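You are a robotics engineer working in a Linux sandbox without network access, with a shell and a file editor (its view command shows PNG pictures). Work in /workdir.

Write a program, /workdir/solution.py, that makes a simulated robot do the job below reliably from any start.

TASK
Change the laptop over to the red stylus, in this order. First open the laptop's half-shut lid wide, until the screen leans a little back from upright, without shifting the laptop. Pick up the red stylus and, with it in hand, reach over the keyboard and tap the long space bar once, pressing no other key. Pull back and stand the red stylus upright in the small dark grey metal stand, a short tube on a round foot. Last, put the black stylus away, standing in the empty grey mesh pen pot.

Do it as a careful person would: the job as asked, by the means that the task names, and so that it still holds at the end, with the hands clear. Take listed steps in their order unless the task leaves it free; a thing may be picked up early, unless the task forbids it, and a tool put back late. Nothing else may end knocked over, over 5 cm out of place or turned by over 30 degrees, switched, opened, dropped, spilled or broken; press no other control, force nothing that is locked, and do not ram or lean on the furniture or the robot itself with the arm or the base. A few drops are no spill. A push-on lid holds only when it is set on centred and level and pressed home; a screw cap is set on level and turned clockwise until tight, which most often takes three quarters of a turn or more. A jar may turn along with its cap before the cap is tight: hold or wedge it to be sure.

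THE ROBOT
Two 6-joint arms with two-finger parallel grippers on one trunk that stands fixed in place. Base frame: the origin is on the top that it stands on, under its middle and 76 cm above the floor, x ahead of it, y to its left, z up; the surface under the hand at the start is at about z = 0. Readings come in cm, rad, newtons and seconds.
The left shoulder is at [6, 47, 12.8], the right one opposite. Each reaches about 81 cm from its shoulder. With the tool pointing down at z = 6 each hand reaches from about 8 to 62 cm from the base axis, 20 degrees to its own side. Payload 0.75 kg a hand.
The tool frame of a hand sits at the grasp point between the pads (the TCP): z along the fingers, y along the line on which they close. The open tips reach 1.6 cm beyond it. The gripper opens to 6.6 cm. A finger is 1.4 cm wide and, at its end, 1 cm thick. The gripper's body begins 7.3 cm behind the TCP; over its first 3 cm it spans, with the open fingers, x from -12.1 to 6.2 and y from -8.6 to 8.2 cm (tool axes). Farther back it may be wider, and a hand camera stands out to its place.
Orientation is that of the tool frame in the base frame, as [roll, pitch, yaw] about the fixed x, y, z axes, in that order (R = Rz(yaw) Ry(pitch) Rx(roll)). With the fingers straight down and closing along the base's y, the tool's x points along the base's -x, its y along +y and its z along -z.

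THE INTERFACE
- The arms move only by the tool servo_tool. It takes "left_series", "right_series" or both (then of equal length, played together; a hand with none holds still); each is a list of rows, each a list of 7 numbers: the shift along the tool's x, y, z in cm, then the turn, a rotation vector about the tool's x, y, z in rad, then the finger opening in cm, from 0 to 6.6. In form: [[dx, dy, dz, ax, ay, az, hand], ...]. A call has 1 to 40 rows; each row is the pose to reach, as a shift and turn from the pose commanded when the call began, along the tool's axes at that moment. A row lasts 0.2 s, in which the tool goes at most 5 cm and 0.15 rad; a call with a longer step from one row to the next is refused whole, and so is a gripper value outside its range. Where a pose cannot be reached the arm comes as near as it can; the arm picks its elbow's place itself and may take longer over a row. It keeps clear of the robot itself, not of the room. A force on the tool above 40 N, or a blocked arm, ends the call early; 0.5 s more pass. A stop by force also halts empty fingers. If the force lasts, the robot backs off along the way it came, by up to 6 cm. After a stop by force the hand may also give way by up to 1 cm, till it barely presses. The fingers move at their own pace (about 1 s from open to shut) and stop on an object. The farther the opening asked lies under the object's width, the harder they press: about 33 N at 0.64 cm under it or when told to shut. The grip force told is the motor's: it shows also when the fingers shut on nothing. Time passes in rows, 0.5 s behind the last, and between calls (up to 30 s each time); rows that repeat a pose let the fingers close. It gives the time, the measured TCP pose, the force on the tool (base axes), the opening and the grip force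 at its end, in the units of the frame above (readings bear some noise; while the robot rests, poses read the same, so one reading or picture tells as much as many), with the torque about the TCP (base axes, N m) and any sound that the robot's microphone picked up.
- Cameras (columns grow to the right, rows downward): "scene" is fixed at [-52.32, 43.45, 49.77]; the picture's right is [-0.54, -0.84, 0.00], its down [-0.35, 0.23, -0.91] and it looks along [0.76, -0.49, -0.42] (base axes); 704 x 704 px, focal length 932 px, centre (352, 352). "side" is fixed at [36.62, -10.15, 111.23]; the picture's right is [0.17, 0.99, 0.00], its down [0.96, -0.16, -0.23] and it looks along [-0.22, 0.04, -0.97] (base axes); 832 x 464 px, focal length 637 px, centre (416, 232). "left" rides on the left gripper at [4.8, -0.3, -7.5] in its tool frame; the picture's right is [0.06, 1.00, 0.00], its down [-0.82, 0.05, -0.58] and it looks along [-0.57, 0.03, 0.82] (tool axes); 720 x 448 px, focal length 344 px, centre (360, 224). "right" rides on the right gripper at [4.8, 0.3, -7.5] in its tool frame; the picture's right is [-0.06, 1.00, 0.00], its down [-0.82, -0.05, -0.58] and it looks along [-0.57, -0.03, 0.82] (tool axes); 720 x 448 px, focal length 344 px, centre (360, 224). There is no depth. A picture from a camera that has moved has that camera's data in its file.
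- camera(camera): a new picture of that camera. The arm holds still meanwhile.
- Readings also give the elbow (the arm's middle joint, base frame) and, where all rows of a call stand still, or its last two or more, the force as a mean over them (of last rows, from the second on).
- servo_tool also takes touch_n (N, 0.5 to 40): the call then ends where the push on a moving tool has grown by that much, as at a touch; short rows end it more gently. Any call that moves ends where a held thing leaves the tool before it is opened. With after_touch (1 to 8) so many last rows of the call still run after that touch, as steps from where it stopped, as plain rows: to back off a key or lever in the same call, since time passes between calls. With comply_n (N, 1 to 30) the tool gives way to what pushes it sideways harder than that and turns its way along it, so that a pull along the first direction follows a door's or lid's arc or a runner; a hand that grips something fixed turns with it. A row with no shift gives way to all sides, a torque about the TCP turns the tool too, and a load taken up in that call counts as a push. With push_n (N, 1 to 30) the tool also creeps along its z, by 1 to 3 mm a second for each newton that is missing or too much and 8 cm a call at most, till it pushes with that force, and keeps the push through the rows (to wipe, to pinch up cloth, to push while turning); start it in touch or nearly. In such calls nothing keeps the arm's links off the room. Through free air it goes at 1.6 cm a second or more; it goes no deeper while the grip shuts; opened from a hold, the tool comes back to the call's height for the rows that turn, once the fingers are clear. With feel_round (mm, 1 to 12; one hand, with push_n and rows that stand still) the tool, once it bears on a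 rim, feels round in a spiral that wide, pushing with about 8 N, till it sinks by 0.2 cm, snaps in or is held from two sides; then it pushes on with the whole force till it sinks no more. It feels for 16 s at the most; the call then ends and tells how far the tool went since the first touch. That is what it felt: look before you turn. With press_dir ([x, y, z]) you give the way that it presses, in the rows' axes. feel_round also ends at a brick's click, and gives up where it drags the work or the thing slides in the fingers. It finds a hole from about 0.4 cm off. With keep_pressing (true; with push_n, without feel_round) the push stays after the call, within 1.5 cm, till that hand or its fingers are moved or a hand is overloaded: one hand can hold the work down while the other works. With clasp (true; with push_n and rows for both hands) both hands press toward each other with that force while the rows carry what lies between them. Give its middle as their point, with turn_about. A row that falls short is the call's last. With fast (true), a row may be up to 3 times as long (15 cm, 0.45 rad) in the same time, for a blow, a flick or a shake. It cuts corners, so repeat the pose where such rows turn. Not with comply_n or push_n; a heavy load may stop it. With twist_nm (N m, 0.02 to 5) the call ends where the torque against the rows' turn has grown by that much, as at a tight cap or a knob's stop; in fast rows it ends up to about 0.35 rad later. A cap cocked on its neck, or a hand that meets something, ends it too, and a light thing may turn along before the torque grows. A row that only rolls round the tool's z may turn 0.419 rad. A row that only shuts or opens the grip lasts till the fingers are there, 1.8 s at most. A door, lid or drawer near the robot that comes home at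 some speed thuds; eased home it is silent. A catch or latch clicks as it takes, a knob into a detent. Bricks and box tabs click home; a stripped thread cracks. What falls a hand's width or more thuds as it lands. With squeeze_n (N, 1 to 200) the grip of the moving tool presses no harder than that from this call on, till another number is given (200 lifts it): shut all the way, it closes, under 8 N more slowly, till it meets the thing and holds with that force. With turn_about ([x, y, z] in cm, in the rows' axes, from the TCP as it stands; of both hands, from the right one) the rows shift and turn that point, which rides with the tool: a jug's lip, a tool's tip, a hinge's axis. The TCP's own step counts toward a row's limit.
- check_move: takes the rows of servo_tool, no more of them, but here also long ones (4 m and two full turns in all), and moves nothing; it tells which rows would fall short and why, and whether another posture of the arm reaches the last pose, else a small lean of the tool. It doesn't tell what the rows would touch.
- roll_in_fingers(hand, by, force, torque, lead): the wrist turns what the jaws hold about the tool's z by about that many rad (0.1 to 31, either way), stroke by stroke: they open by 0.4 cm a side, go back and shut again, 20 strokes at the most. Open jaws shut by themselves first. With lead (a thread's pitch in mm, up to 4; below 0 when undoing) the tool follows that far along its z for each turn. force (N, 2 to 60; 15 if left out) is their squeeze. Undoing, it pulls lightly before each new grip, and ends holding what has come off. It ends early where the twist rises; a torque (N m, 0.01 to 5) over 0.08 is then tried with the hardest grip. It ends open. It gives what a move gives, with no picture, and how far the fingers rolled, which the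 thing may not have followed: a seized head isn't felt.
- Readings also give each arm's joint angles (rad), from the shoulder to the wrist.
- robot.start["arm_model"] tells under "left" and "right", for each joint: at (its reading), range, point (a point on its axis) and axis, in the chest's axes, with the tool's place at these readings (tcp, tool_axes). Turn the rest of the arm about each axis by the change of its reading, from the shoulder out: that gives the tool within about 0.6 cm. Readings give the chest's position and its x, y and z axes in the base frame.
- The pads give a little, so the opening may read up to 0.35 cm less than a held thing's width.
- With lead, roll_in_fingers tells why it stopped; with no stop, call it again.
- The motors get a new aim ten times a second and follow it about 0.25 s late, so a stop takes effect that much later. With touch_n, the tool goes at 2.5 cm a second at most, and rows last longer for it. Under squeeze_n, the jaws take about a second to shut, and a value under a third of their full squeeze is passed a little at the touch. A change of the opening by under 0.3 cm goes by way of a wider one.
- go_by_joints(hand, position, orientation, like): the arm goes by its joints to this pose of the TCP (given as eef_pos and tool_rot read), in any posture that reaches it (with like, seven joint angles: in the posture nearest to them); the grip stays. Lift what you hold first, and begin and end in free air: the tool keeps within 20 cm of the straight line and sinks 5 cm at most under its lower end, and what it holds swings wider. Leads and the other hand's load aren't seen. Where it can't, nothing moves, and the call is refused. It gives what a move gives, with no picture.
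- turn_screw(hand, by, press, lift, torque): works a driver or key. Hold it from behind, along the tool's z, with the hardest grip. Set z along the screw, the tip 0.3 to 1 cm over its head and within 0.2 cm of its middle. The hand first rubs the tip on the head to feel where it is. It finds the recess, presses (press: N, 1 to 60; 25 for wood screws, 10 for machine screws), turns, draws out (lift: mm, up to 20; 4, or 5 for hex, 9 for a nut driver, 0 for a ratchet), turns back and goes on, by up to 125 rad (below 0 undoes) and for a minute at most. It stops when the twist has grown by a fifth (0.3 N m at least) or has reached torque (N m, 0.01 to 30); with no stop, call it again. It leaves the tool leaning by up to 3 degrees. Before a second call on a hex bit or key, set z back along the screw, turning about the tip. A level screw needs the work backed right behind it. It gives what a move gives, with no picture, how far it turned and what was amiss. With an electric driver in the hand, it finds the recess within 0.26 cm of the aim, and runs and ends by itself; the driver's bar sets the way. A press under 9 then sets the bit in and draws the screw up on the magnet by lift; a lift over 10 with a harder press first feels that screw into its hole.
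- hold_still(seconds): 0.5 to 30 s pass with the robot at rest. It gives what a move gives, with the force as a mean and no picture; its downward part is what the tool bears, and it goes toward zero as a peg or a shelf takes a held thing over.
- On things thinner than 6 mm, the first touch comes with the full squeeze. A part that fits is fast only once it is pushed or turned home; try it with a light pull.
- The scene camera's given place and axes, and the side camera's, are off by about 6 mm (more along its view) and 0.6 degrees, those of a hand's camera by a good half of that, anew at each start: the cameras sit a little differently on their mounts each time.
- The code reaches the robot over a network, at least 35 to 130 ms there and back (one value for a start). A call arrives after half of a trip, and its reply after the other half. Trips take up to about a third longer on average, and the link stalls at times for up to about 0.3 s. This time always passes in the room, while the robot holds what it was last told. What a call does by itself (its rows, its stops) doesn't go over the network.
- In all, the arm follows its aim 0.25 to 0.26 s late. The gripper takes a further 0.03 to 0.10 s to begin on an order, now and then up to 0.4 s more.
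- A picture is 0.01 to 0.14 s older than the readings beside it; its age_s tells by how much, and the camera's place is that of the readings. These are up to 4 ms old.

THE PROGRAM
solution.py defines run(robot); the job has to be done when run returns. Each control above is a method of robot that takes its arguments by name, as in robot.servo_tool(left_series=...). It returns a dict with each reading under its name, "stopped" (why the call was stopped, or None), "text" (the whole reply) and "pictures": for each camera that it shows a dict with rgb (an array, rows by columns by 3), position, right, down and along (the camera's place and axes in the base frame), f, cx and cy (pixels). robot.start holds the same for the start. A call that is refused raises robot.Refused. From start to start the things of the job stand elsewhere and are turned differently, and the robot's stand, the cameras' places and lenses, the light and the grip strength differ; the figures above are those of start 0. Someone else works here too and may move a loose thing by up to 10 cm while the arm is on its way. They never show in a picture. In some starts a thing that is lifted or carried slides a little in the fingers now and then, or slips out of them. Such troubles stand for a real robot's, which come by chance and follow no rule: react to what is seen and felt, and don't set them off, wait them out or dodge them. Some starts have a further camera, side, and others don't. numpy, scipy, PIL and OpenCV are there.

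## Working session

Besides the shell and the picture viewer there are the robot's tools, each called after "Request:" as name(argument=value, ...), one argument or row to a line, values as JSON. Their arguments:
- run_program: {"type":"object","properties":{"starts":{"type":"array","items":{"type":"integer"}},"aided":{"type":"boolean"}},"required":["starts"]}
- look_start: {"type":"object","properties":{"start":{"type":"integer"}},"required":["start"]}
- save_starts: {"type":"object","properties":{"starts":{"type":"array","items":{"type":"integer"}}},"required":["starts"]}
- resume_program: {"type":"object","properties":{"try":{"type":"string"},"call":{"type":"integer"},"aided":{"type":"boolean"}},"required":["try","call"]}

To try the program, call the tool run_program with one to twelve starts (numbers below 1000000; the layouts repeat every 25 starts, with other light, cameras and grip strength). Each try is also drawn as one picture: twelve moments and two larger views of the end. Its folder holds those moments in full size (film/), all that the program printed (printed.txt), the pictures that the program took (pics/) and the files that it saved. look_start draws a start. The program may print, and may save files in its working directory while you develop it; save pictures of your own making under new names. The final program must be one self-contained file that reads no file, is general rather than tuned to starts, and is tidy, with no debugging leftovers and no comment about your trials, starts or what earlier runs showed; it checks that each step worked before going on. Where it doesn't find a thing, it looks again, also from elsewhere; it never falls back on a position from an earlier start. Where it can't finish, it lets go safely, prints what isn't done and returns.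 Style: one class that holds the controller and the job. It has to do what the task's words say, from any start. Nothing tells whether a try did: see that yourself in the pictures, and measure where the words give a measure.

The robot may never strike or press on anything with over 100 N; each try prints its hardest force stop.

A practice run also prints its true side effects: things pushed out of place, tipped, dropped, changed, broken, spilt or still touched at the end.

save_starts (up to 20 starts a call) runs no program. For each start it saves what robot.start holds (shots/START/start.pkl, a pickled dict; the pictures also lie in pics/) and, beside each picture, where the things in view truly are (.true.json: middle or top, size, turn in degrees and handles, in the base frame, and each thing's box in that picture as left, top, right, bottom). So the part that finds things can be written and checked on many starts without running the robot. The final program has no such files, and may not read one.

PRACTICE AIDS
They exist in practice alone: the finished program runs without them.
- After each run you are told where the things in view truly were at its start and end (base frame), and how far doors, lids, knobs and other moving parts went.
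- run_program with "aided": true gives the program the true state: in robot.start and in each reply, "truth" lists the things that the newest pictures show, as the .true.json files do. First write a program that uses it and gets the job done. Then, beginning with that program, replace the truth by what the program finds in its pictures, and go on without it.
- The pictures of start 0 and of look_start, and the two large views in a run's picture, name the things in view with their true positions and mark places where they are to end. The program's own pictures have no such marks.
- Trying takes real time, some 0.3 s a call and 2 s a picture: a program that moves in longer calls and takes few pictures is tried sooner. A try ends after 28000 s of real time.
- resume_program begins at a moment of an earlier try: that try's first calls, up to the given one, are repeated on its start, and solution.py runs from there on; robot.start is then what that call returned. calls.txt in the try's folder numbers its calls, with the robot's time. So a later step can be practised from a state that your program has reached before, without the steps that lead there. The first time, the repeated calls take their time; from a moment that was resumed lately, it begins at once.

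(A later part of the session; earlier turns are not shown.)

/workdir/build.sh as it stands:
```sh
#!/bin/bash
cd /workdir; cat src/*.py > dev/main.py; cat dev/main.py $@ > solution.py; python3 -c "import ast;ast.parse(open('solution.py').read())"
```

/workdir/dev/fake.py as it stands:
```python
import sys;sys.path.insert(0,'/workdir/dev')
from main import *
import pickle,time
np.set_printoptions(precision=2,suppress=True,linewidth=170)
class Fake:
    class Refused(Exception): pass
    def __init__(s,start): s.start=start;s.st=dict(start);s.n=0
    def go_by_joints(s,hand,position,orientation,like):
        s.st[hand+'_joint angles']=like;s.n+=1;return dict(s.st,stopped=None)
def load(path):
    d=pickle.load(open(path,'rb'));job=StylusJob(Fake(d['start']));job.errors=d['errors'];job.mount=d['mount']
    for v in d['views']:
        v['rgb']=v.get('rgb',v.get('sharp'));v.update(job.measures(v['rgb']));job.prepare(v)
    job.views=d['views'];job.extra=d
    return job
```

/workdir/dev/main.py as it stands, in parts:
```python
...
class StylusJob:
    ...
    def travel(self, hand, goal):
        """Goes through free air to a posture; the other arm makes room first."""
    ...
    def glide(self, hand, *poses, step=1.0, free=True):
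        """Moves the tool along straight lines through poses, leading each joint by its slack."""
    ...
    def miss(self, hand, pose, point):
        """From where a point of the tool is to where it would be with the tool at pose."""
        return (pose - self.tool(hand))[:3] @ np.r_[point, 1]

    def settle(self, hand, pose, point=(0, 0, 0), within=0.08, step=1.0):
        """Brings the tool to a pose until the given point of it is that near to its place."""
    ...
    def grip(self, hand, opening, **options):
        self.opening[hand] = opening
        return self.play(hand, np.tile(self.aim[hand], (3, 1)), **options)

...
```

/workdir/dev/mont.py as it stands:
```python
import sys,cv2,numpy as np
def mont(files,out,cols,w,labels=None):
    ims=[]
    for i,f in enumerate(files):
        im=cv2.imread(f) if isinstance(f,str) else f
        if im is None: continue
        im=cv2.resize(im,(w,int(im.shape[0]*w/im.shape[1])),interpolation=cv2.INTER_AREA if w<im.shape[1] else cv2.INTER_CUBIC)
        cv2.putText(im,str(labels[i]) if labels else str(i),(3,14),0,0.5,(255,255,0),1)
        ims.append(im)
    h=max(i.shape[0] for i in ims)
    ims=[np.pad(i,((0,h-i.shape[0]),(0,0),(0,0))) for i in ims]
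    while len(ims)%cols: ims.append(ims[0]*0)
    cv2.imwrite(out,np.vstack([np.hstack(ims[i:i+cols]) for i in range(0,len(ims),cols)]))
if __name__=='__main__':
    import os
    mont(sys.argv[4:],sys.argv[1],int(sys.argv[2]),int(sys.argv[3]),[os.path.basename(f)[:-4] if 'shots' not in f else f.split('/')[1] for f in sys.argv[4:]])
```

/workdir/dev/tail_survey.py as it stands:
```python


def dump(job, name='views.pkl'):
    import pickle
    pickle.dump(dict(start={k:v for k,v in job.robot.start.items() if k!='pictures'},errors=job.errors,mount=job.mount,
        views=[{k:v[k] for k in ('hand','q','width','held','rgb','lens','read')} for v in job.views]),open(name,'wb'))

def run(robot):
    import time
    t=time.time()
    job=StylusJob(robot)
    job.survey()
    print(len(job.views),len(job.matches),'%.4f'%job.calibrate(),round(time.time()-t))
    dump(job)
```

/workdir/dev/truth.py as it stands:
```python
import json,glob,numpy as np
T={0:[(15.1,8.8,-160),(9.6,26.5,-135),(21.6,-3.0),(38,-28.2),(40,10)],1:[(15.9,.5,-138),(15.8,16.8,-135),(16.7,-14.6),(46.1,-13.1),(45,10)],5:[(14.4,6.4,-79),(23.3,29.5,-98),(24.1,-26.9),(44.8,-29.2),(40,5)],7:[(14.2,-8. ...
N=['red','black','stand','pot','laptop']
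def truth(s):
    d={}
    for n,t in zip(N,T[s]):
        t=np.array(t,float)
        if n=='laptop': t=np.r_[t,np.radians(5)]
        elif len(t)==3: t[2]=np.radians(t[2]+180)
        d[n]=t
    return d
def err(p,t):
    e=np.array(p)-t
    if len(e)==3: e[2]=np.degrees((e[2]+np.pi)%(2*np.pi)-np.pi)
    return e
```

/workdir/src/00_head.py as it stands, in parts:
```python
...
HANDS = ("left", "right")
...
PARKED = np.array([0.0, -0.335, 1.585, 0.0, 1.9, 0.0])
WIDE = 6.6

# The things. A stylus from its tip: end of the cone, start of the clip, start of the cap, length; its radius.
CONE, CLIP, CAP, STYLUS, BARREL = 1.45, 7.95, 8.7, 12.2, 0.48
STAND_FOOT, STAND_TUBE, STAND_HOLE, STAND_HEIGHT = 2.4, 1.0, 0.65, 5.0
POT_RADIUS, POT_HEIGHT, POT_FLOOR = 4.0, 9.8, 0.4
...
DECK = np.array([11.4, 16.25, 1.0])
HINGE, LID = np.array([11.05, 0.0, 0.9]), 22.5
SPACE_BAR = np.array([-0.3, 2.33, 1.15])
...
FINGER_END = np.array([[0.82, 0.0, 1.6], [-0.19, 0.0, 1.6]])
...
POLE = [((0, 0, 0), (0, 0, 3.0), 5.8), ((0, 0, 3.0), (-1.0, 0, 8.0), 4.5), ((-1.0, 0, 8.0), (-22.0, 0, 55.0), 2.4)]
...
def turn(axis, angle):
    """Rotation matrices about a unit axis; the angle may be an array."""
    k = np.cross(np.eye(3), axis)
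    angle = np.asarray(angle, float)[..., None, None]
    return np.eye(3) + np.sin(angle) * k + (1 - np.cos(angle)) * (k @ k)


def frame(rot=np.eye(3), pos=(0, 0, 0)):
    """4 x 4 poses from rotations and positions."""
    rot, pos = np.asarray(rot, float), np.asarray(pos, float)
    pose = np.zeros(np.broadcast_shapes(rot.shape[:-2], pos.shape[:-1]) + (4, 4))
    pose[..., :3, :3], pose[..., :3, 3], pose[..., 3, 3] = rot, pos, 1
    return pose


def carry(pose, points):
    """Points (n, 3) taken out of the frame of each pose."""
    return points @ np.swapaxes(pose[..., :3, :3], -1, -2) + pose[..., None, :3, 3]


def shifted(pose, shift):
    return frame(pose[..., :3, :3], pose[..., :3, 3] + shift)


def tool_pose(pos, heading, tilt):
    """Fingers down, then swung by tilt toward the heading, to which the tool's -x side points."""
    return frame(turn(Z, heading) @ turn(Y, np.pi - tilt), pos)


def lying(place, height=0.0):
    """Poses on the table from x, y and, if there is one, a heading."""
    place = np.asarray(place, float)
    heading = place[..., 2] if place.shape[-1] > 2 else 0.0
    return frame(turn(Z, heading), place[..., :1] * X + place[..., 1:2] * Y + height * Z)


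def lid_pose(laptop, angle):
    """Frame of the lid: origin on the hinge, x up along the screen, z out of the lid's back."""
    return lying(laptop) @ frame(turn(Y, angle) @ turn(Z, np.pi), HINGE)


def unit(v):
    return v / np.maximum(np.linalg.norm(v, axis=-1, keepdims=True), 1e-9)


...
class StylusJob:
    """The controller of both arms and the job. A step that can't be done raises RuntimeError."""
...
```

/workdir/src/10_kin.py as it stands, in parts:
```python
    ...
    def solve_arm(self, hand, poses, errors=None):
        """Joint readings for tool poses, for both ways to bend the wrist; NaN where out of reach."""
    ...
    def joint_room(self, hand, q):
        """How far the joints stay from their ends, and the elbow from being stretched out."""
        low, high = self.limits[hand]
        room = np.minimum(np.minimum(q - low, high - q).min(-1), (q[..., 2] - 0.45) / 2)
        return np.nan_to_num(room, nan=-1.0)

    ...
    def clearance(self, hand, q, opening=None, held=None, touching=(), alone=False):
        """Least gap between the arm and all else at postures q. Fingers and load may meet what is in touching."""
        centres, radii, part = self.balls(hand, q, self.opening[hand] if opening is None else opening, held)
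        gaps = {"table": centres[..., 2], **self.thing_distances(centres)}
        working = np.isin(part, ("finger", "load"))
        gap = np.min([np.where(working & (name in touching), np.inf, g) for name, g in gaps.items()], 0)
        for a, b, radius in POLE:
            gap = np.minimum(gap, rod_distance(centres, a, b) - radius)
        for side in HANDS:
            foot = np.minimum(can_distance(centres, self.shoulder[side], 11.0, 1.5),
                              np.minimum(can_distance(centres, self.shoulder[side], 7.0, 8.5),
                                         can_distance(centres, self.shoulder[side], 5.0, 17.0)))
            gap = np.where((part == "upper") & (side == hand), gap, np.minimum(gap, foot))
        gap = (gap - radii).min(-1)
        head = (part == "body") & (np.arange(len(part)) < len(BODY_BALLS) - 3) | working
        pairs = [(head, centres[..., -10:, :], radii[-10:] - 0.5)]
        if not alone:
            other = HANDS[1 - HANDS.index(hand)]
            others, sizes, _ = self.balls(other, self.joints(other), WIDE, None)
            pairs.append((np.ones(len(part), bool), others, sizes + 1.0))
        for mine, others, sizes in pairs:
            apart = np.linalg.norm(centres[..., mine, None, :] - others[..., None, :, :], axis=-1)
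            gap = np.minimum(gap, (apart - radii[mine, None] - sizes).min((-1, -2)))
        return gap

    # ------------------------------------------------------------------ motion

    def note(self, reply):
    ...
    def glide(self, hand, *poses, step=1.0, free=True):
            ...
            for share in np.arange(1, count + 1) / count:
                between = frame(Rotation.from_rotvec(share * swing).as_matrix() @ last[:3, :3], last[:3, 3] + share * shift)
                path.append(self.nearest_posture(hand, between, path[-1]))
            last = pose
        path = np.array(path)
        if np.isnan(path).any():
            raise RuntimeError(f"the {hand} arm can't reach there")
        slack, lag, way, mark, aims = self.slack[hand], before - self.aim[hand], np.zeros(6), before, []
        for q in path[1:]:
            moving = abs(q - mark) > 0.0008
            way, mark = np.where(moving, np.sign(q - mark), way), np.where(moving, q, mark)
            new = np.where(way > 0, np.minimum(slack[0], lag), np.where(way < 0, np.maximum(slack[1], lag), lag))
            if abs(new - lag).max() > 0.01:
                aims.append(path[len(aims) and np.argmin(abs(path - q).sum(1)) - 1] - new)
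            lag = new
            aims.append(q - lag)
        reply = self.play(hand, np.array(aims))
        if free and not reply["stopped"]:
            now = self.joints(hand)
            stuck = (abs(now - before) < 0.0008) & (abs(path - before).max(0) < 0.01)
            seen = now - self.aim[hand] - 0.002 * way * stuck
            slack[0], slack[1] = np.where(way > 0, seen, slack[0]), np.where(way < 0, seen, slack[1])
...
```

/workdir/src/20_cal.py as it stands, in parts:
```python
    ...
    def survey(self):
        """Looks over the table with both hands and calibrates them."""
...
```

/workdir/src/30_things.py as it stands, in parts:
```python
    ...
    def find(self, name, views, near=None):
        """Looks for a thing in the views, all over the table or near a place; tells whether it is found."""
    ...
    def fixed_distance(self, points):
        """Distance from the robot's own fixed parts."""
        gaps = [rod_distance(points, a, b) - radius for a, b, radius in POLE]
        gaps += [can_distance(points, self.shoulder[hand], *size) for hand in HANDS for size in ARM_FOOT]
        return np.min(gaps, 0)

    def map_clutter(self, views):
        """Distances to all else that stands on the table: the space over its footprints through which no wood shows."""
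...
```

```bash
cd /workdir && python3 - <<'E'
p='src/10_kin.py';s=open(p).read()
s=s.replace('''        for q in path[1:]:
            moving''','''        for previous, q in zip(path, path[1:]):
            moving''').replace('''path[len(aims) and np.argmin(abs(path - q).sum(1)) - 1] - new''','previous - new')
a=s.index('        for a, b, radius in POLE:');b=s.index('        gap = (gap - radii).min(-1)')
s=s[:a]+'''        gap = np.where(part == "upper", gap, np.minimum(gap, self.fixed_distance(centres)))
'''+s[b:]
s=s.replace('''    # ------------------------------------------------------------------ motion
''','''    def rate(self, hand, paths, opening, held=None, touching=()):
        """For paths of tool poses (n, k, 4, 4): how safely the arm can follow each, up to 1, and its first posture.

        Below 0 it can't. Fingers and load may meet what is in touching.
        """
        q = self.solve_arm(hand, paths)
        room = np.minimum(self.joint_room(hand, q), np.nan_to_num(abs(q[..., 4])) - 0.15).min(-1)
        steady = abs(np.diff(q, axis=-2)).max((-1, -2)) < 0.7
        rating = np.where(steady, np.minimum((room - 0.05) / 0.2, 1), -1.0)
        able = rating > 0
        if able.any():
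            gap = self.clearance(hand, q[able], opening, held, touching, alone=True).min(-1)
            rating[able] = np.minimum(rating[able], (gap - 0.4) / 1.6)
        branch, index = rating.argmax(0), np.arange(len(paths))
        return rating[branch, index], q[branch, index, 0]

    # ------------------------------------------------------------------ motion
''')
open(p,'w').write(s)
p='src/00_head.py';s=open(p).read()
s=s.replace('''def unit(v):''','''def stylus_pose(tip, heading, dip):
    """Frame of a stylus: origin at its tip, x the way it points, which is dip below the heading."""
    return frame(turn(Z, heading) @ turn(Y, dip), tip)


def lying_stylus(place):
    return lying(place, BARREL) @ frame(pos=STYLUS / 2 * X)


def grasp(tilt):
    """Pose in the tool of a lying stylus that is taken by the barrel with the fingers tilted toward its tip."""
    rot = turn(Y, np.pi - tilt)
    corners = FINGER_END @ rot.T
    return np.linalg.inv(frame(rot, [1.15 - CLIP - corners[0, 0], 0, 0.05 - BARREL - corners[:, 2].min()]))


def choices(*values):
    """All combinations of the values, one array for each."""
    return np.array(list(itertools.product(*values)), float).T


def unit(v):''')
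s=s.replace("WIDE = 6.6\n","WIDE, AJAR = 6.6, 3.2\nHEADINGS = np.radians(np.arange(0, 360, 10))\n")
open(p,'w').write(s)
E
cat > src/40_job.py <<'E'

    # ------------------------------------------------------------------ ways to do each step

    def lid_paths(self, first, last, heading, pitch, side):
        """Shut fingers go under the lid's top edge, push it along its arc from one angle to another and draw back."""
        laptop = self.place["laptop"]
        rot = tool_pose(np.zeros(3), laptop[2] + heading, np.pi / 2 - pitch)[..., :3, :3]
        poses = []
        for angle in np.r_[first - 0.09, np.linspace(first - 0.03, last, 13)]:
            lid = lid_pose(laptop, angle)
            lead = (FINGER_END @ np.swapaxes(rot, -1, -2) @ lid[:3, 2]).max(-1) - rot @ FINGER_END.mean(0) @ lid[:3, 2]
            spot = carry(lid, (LID - 2.2) * X + np.outer(side, Y) + np.outer(LID_FACE - lead, Z))
            poses.append(frame(rot, spot - rot @ FINGER_END.mean(0)))
        back = -rot[..., 2]
        return np.stack([shifted(poses[0], 6 * back)] + poses + [shifted(poses[-1], 6 * back)], 1)

    @staticmethod
    def table_paths(place, held):
        """Straight down to where the held stylus lies at a place."""
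        tool = lying_stylus(place) @ np.linalg.inv(held)
        tool = shifted(tool, np.maximum(0.05 - carry(tool, FINGER_END)[..., 2].min(-1), 0)[..., None] * Z)
        return np.stack([shifted(tool, up * Z) for up in (7, 2, 0)], -3)

    @staticmethod
    def upright_paths(tip, over, heading, dip, held):
        """From where the hand's camera shows the goal, to a height over it, down to it and back out."""
        tool = stylus_pose(tip, heading, dip) @ np.linalg.inv(held)
        above = shifted(tool, (over - tip[..., 2:]) * Z)
        behind = (turn(Z, heading) @ X) * (9 + 14 * np.sin(dip - np.pi / 2)[..., None] * 0)
        return np.stack([shifted(above, behind + 3 * Z), shifted(above, 2 * Z), above, tool], -3)

    def tap_ways(self, held):
        heading, dip = choices(HEADINGS, np.radians([90, 80, 70]))
        bar = carry(lying(self.place["laptop"]), SPACE_BAR[None])
        return self.upright_paths(bar, bar[0, 2] + 1.5, heading, dip, held), 0.8 * (dip - np.pi / 2), ("laptop",)

    def stand_ways(self, held):
        heading, depth = choices(HEADINGS, [1.2, 2.0, 2.8])
        tip = np.r_[self.place["stand"], 0] + np.outer(depth, Z)
        return self.upright_paths(tip, STAND_HEIGHT + 1, heading, np.full_like(heading, np.pi / 2), held), -0.15 * depth, ("stand",)

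    def pot_ways(self, held):
        heading, dip, ahead, depth = choices(HEADINGS, np.radians([80, 70, 60]), [-1.0, 0.0, 1.0], [0.9, 1.7, 2.6, 3.6])
        tip = np.r_[self.place["pot"], 0] + (turn(Z, heading) @ X) * ahead[:, None] + np.outer(depth, Z)
        return self.upright_paths(tip, POT_HEIGHT + 1.5, heading, dip, held), -0.2 * depth, ("table",)

    def best_way(self, hand, ways, held):
        """Rating, number and first posture of the best of the ways to use a held stylus."""
        paths, liking, touching = ways(held)
        rating, postures = self.rate(hand, paths, 1.6, held, touching)
        best = np.argmax(np.where(rating > 0, rating + liking, -9))
        return rating[best], best, postures[best]
E
sed -i 's/^HINGE, LID = np.array(\[11.05, 0.0, 0.9\]), 22.5/HINGE, LID, LID_FACE = np.array([11.05, 0.0, 0.9]), 22.5, 0.15/' src/00_head.py
./build.sh dev/tail_survey.py; cd dev; cat > p1.py <<'E'
from fake import *
from truth import *
for s in T:
    job=load(f'../runs/006_start{s}/views.pkl');job.place,job.clutter=pickle.load(open(f'place{s}.pkl','rb'))
    t=time.time();print(s)
    h,p,sd=choices(np.radians([-30,-15,0,15,30]),np.radians([2,8]),[-4,0,4])
    P=job.lid_paths(job.lid,np.radians(104),h,p,sd)
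    print('  lid',[job.rate(hd,P[:,:3],0,None,('lid',))[0].max().round(2) for hd in HANDS],end='')
    job.lid=np.radians(104)
    print([job.rate(hd,P,0,None,('lid',))[0].max().round(2) for hd in HANDS])
    tl=(20,30,40)
    for hd in HANDS:
        print('  ',hd[0],end=' ')
        for n in ('red','black'):
            print(n[0],np.array([job.rate(hd,job.table_paths(job.place[n],grasp(np.radians(a)))[None],AJAR,None,('table',n))[0][0] for a in (0,)+tl]).round(1),end=' ')
        for w in (job.tap_ways,job.stand_ways,job.pot_ways):
            r=[job.best_way(hd,w,grasp(np.radians(a))) for a in tl]
            print(w.__name__[:3],np.array([x[0] for x in r]).round(1),round(w(grasp(.5))[1][r[1][1]],2),end=' ')
        print()
print(time.time()-t)
E
python3 p1.py
```

```text
0
  lid [np.float64(1.0), np.float64(1.0)][np.float64(1.0), np.float64(1.0)]
   l r [1.  1.  1.  0.3] b [1.  1.  0.9 0.5] tap [0.4 0.4 0.4] 0.0 sta [0.5 0.9 0.9] -0.3 pot [-1. -1. -1.] -0.18 
   r r [0.4 1.  1.  0.3] b [-1. -1. -1. -1.] tap [0.4 0.4 0.4] 0.0 sta [0.7 0.9 0.9] -0.3 pot [0.3 0.6 0.9] -0.72 
1
  lid [np.float64(1.0), np.float64(1.0)][np.float64(1.0), np.float64(0.4)]
   l r [ 1.   1.   0.5 -0.5] b [1. 1. 1. 1.] tap [0.4 0.4 0.4] 0.0 sta [0.7 0.9 0.9] -0.3 pot [ 0. -1. -1.] -0.18 
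   r r [ 1.   1.   0.5 -0.5] b [-1.  -1.   0.6  1. ] tap [0.4 0.4 0.4] 0.0 sta [0.7 0.9 0.9] -0.3 pot [0.3 0.6 0.9] -0.72 
5
  lid [np.float64(1.0), np.float64(1.0)][np.float64(1.0), np.float64(1.0)]
   l r [-0.3 -0.3 -0.3 -0.3] b [1. 1. 1. 1.] tap [0.4 0.4 0.4] 0.0 sta [ 0.1 -1.  -1. ] -0.18 pot [-1. -1. -1.] -0.18 
   r r [1. 1. 1. 1.] b [-1. -1. -1. -1.] tap [0.4 0.4 0.4] 0.0 sta [0.7 0.9 0.9] -0.3 pot [0.3 0.6 0.9] -0.72 
7
  lid [np.float64(1.0), np.float64(1.0)][np.float64(1.0), np.float64(1.0)]
   l r [0.3 0.7 0.9 1. ] b [1. 1. 1. 1.] tap [0.4 0.4 0.4] 0.0 sta [0.7 0.9 0.9] -0.3 pot [-1. -1. -1.] -0.18 
   r r [1. 1. 1. 1.] b [-0.2 -1.  -1.  -1. ] tap [0.4 0.4 0.4] 0.0 sta [0.7 0.9 0.9] -0.3 pot [0.3 0.6 0.9] -0.72 
9
  lid [np.float64(1.0), np.float64(1.0)][np.float64(1.0), np.float64(0.61)]
   l r [1. 1. 1. 1.] b [-0.2  0.1  0.2  0.3] tap [0.4 0.4 0.4] 0.0 sta [0.7 0.9 0.9] -0.3 pot [0.3 0.4 0.5] -0.72 
   r r [ 0.2 -1.  -1.  -1. ] b [-1. -1. -1. -1.] tap [0.4 0.4 0.4] 0.0 sta [0.7 0.9 0.9] -0.3 pot [0.3 0.6 0.9] -0.72 
12
  lid [np.float64(1.0), np.float64(1.0)][np.float64(1.0), np.float64(1.0)]
   l r [1. 1. 1. 1.] b [ 1.   0.9 -0.1 -0.2] tap [0.4 0.4 0.4] 0.0 sta [0.7 0.9 0.9] -0.3 pot [-1. -1. -1.] -0.18 
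   r r [1.  1.  1.  0.5] b [-1. -1. -1. -1.] tap [0.4 0.4 0.4] 0.0 sta [0.7 0.9 0.9] -0.3 pot [0.3 0.6 0.9] -0.72 
17
  lid [np.float64(1.0), np.float64(1.0)][np.float64(1.0), np.float64(-1.0)]
   l r [1. 1. 1. 1.] b [1. 1. 1. 1.] tap [0.4 0.4 0.4] 0.0 sta [0.7 0.9 0.9] -0.3 pot [-1. -1. -1.] -0.18 
   r r [ 1.   0.8 -0.2 -1. ] b [-1. -1. -1. -1.] tap [0.4 0.4 0.3] 0.0 sta [0.7 0.9 0.9] -0.3 pot [0.3 0.6 0.9] -0.72 
19
  lid [np.float64(1.0), np.float64(1.0)][np.float64(1.0), np.float64(1.0)]
   l r [1.  1.  1.  0.8] b [1. 1. 1. 1.] tap [0.4 0.4 0.4] 0.0 sta [0.7 0.9 0.9] -0.3 pot [-1. -1. -1.] -0.18 
   r r [ 1. -1. -1. -1.] b [-1. -1. -1. -1.] tap [0.4 0.4 0.4] 0.0 sta [0.7 0.9 0.9] -0.3 pot [0.3 0.6 0.9] -0.72 
4.36168360710144
```

```bash
cd /workdir && python3 - <<'E'
p='src/40_job.py';s=open(p).read()
s=s.replace('("laptop",)','("laptop", "table")').replace('("stand",)','("stand", "table")')
s=s.replace('''        behind = (turn(Z, heading) @ X) * (9 + 14 * np.sin(dip - np.pi / 2)[..., None] * 0)
        return np.stack([shifted(above, behind + 3 * Z)''','''        return np.stack([shifted(above, 12 * turn(Z, heading) @ X + 3 * Z)''')
s+='''
    # ------------------------------------------------------------------ the steps

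    def open_lid(self):
        options = choices(np.radians([-30, -15, 0, 15, 30]), np.radians([2, 8]), [-4, 0, 4])
        goal = np.radians(104)
        paths = self.lid_paths(self.lid, goal, *options)
        plans = []
        for hand in HANDS:
            rating, postures = self.rate(hand, paths, 0, None, ("lid",))
        return
'''
open(p,'w').write(s[:s.index('\n    # ------------------------------------------------------------------ the steps')])
E
cat > dev/common.py <<'E'


import pickle,time
np.set_printoptions(precision=2,suppress=True,linewidth=170)
def dump(job, name='views.pkl', views=None):
    pickle.dump(dict(start={k:v for k,v in job.robot.start.items() if k!='pictures'},errors=job.errors,mount=job.mount,
        place=job.place,clutter=job.clutter,slack=job.slack,aim=job.aim,
        views=[{k:v[k] for k in ('hand','q','width','held','rgb','lens','read','tag','truth') if k in v} for v in (job.views if views is None else views)]),open(name,'wb'))
E
cat > dev/t_a.py <<'E'
def run(robot):
    job=StylusJob(robot);V=[]
    def look(h,tag):
        v=job.look(h);v['tag']=tag;v['truth']=job.state.get('truth');V.append(v);return v
    job.survey()
    for n in ('laptop','red','black','stand','pot'): print(n,job.find(n,job.views),job.place[n],end=' ')
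    job.map_clutter(job.views);dump(job)
    try:
        o=choices(np.radians([0]),np.radians([8]),[0])
        P=job.lid_paths(job.lid,np.radians(104),*o);h='left'
        r,q=job.rate(h,P,0,None,('lid',));P=P[0]
        job.grip(h,0);job.travel(h,q[0]);look(h,'prelid')
        job.settle(h,P[0]);print('\nmiss',job.miss(h,P[0],(0,0,0)))
        for i in range(1,len(P)-1,3):
            j=min(i+3,len(P)-1);r=job.glide(h,*P[i:j],free=False);print(i,job.miss(h,P[j-1],(0,0,0)),r['stopped'],r['left_ft_force'])
        print(r['text'])
        job.lid=np.radians(104)
        job.glide(h,P[-1]);job.grip(h,WIDE);look(h,'postlid')
        for pos,hd,tl in (((30,14,22),5,0),((32,30,24),-40,10),((48,38,22),-85,20)):
            job.travel(h,job.solve_arm(h,tool_pose(pos,np.radians(hd),np.radians(tl)))[0]);look(h,'open')
        h='right';held=grasp(np.radians(30))
        P=job.table_paths(job.place['red'],held);r,q=job.rate(h,P[None],AJAR,None,('table','red'))
        job.travel(h,q[0]);job.grip(h,AJAR);v=look(h,'prepick');b=job.place['red']
        print('refind',job.find('red',[v],near=b),job.place['red']-b,job.found)
        P=job.table_paths(job.place['red'],held)
        for p in P[1:]: print(job.settle(h,p),job.miss(h,p,(0,0,0)))
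        look(h,'down')
        r=job.grip(h,0);print('width',r['right_width'],r['right_grasp_force'],job.miss(h,P[2],(0,0,0)))
        job.held[h]=np.linalg.inv(job.tool(h))@lying_stylus(job.place.pop('red'));print(job.held[h][:3,3],held[:3,3])
        look(h,'shut');job.glide(h,P[0]);look(h,'lifted');held=job.held[h]=job.held[h].copy();held[1,3]=0
        r,i,q=job.best_way(h,job.tap_ways,held);P=job.tap_ways(held)[0][i];print('tap',r,i)
        job.travel(h,q);look(h,'taplook');job.glide(h,P[1]);print(job.settle(h,P[2],held[:3,3]),job.miss(h,P[2],held[:3,3]));look(h,'tapover')
        for z in (0.8,0.4,0.2,0,-0.2,-0.4):
            p=shifted(P[3],z*Z);r=job.glide(h,p,free=False,step=0.3);print(z,job.miss(h,p,held[:3,3]),r['right_ft_force'],[k for k in r if k not in robot.start],r['text'][-120:] if z<-.3 else '')
        look(h,'tapdown');job.glide(h,P[1],P[0]);look(h,'tapped')
        r,i,q=job.best_way(h,job.stand_ways,held);P=job.stand_ways(held)[0][i];print('stand',r,i)
        job.travel(h,q);v=look(h,'standlook');b=job.place['stand']
        print('refind',job.find('stand',[v],near=b),job.place['stand']-b,job.found);P=job.stand_ways(held)[0][i]
        job.glide(h,P[1]);print(job.settle(h,P[2],held[:3,3]),job.miss(h,P[2],held[:3,3]));look(h,'standover')
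        for t in np.linspace(0,1,6)[1:]:
            p=P[2]+t*(P[3]-P[2]);job.glide(h,p,free=False,step=0.4);print(job.miss(h,p,held[:3,3]),end='')
        look(h,'in');job.grip(h,AJAR);job.held[h]=None;look(h,'released')
        job.glide(h,shifted(P[3],-7*P[3][:3,2]));job.grip(h,WIDE);look(h,'back');print(job.slack)
    finally: dump(job,'steps.pkl',V)
E
./build.sh dev/common.py dev/t_a.py
```

```text
(no output)
```

Request:
run_program(
  starts=[0],
  aided=true,
)

```text
start 0: the program ran to its end; ended at 248 s after 177 calls; force stops 0; side effects: none; picture: runs/007_start0/film.png
truly, at the start (base frame, cm): laptop lid middle [42.2, 10.2, 7.8], turned to 35.0 degrees (shut 0.0, open 105.0); stylus middle [15.1, 8.8, 0.5], turned -160.0 degrees; space bar middle [39.5, 12.3, 1.1], slid to -0.0 (shut 0.0, open 0.1); stylus stand top [21.6, -3.0, 0.8], turned 25.0 degrees; stylus middle [9.6, 26.5, 0.5], turned -135.0 degrees; pens top [38.0, -28.2, 0.4], turned 24.0 degrees; mug middle [33.0, -46.0, 5.3], turned 115.0 degrees; coaster middle [33.8, -47.6, 0.3], turned -90.0 degrees; left alt key middle [39.0, 18.0, 1.1], slid to -0.0 (shut 0.0, open 0.1); fn key middle [38.8, 19.9, 1.1], slid to -0.0 (shut 0.0, open 0.1); trackpad middle [33.5, 9.4, 0.8], slid to -0.0 (shut 0.0, open 0.1); left ctrl key middle [38.6, 22.3, 1.1], slid to -0.0 (shut 0.0, open 0.1); letter x key middle [41.0, 16.8, 1.1], slid to -0.0 (shut 0.0, open 0.1); letter z key middle [40.9, 18.7, 1.1], slid to -0.0 (shut 0.0, open 0.1); letter c key middle [41.2, 14.9, 1.1], slid to -0.0 (shut 0.0, open 0.1); left shift key middle [40.6, 21.8, 1.1], slid to -0.0 (shut 0.0, open 0.1)
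truly, at the end (base frame, cm): laptop lid middle [54.3, 11.3, 11.6], turned to 104.6 degrees (shut 0.0, open 105.0); stylus middle [21.4, -2.5, 6.9], turned 103.0 degrees; space bar middle [39.5, 12.3, 1.1], slid to -0.0 (shut 0.0, open 0.1); stylus stand top [21.6, -3.0, 0.8], turned 25.0 degrees; stylus middle [9.6, 26.5, 0.5], turned -135.0 degrees; pens top [38.0, -28.2, 0.4], turned 24.0 degrees; stylus stand middle [21.6, -3.0, 2.5], turned 25.0 degrees; computer mouse middle [12.5, -26.0, 1.9], turned 6.0 degrees; trackpad middle [33.5, 9.4, 0.8], slid to -0.0 (shut 0.0, open 0.1); right arrow key middle [40.3, -2.9, 1.1], slid to -0.0 (shut 0.0, open 0.1); down arrow key middle [40.2, -1.0, 1.1], slid to -0.0 (shut 0.0, open 0.1); left arrow key middle [40.0, 0.9, 1.1], slid to -0.0 (shut 0.0, open 0.1); up arrow key middle [41.1, -0.9, 1.1], slid to -0.0 (shut 0.0, open 0.1); right ctrl key middle [40.3, 2.9, 1.1], slid to -0.0 (shut 0.0, open 0.1); menu key middle [40.1, 4.8, 1.1], slid to -0.0 (shut 0.0, open 0.1); right shift key middle [42.6, -1.5, 1.1], slid to -0.0 (shut 0.0, open 0.1)
truly, parts that move: laptop lid turns from 0 (shut) to 105 (open) degrees: 35 at the start, 35 to 104.6 on the way, 104.6 at the end; space bar slides from 0 (shut) to 1 (open) mm: -0 at the start, -0 to 1.1 on the way, -0 at the end; left alt key slides from 0 (shut) to 1 (open) mm: -0 at the start, -0 to -0 on the way, -0 at the end; fn key slides from 0 (shut) to 1 (open) mm: -0 at the start, -0 to -0 on the way, -0 at the end; trackpad slides from 0 (shut) to 1 (open) mm: -0 at the start, -0 to -0 on the way, -0 at the end; left ctrl key slides from 0 (shut) to 1 (open) mm: -0 at the start, -0 to -0 on the way, -0 at the end; letter x key slides from 0 (shut) to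 1 (open) mm: -0 at the start, -0 to -0 on the way, -0 at the end; letter z key slides from 0 (shut) to 1 (open) mm: -0 at the start, -0 to -0 on the way, -0 at the end
0.21 26.34  0.78] stand True [22.11 -3.32] pot True [ 38.43 -28.75] 
miss [0.06 0.02 0.08]
1 [0.34 0.01 0.74] None [-4.1, 0.3, -12.3]
4 [0.1  0.12 0.  ] None [-3.5, -3.0, -12.0]
7 [-0.05  0.02  0.03] None [-9.7, 12.1, 1.1]
10 [-0.11 -0.01  0.24] None [-12.6, 11.9, 1.3]
13 [0.1  0.06 0.19] None [-13.3, 12.1, -0.4]
clock: 142.0
left_eef_pos: [55.23, 10.56, 20.38]
left_tool_rot: [2.55, 1.37, 2.594]
left_ft_force: [-13.3, 12.1, -0.4]
left_torque: [-0.04, -0.03, 0.33]
left_width: 0.0
left_grasp_force: 23.4
left_joint angles: [0.904, 0.527, 0.0, 1.456, 1.477, -0.944, -1.295]
left_elbow: [18.35, 30.98, 35.78]
right_eef_pos: [29.91, -47.1, 32.95]
right_tool_rot: [-3.138, 0.005, -3.141]
right_ft_force: [3.9, 0.6, -0.1]
right_torque: [0.03, -0.07, 0.0]
right_width: 6.62
right_grasp_force: 0.1
right_joint angles: [-0.002, -0.344, 0.0, 1.58, -0.003, 1.902, -0.002]
right_elbow: [1.28, -46.99, 43.14]
left joints allow a turn about the tool's z of: [1.745, -4.363]
chest position: [-0.0, 0.01, 12.79]
chest axes: [[1.0, 0.0, 0.0], [0.0, 1.0, 0.0], [0.0, 0.0, 1.0]]
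refind False [0. 0. 0.] []
True [-0.02  0.02 -0.06]
True [0.02 0.02 0.05]
width 0.82 32.8 [-0.04 -0.04 -0.2 ]
[-5.13 -0.04  4.79] [-5.28  0.    4.63]
tap 1.0 60
True [-0.03 -0.01 -0.04]
0.8 [-0.08 -0.03 -0.06] [0.5, 2.8, 5.2] ["right joints allow a turn about the tool's z of"] 
0.4 [-0.01  0.1   0.3 ] [1.6, 4.5, 4.9] ["right joints allow a turn about the tool's z of"] 
0.2 [-0.02 -0.04  0.09] [-3.6, -12.4, 2.3] ["right joints allow a turn about the tool's z of"] 
0 [ 0.01 -0.14 -0.17] [-5.2, -17.1, 2.2] ["right joints allow a turn about the tool's z of"] 
-0.2 [-0.04 -0.08 -0.25] [-2.4, -7.5, 2.4] ["right joints allow a turn about the tool's z of"] 
-0.4 [-0.06 -0.1  -0.18] [0.7, 5.8, 6.0] ["right joints allow a turn about the tool's z of", 'heard'] -1.571]
chest position: [-0.0, 0.01, 12.79]
chest axes: [[1.0, 0.0, 0.0], [0.0, 1.0, 0.0], [0.0, 0.0, 1.0]]
heard: click
stand 1.0 63
refind False [0. 0.] [(array([31.62, 13.61]), np.float64(0.12382782448465345)), (array([32.85, -5.24]), np.float64(0.13157826385325014)), (array([36.71, -4.93]), np.float64(0.10231104176283186))]
True [ 0.17 -0.    0.04]
[-0.14 -0.   -0.16][-0.16  0.03 -0.01][ 0.15 -0.07 -0.  ][-0.01 -0.02  0.1 ][-0.09  0.1  -0.11]{'left': array([[-0.  ,  0.  , -0.  ,  0.  , -0.  , -0.01],
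       [ 0.  ,  0.05,  0.01,  0.01,  0.01, -0.  ]]), 'right': array([[-0.  ,  0.  , -0.  , -0.01, -0.01, -0.01],
       [ 0.  ,  0.04,  0.01,  0.  , -0.  ,  0.01]])}
```

```bash
cd /workdir/dev && cat > show.py <<'E'
from fake import *
from mont import mont
job=load(sys.argv[1]);tags=sys.argv[4:]
vs=[v for v in job.views if not tags or v.get('tag') in tags]
mont([np.ascontiguousarray(v['rgb'][...,::-1]) for v in vs],'/tmp/a.png',int(sys.argv[2]),int(sys.argv[3]),[v.get('tag','') for v in vs])
E
python3 show.py ../runs/007_start0/steps.pkl 4 500
```

```text
(no output)
```

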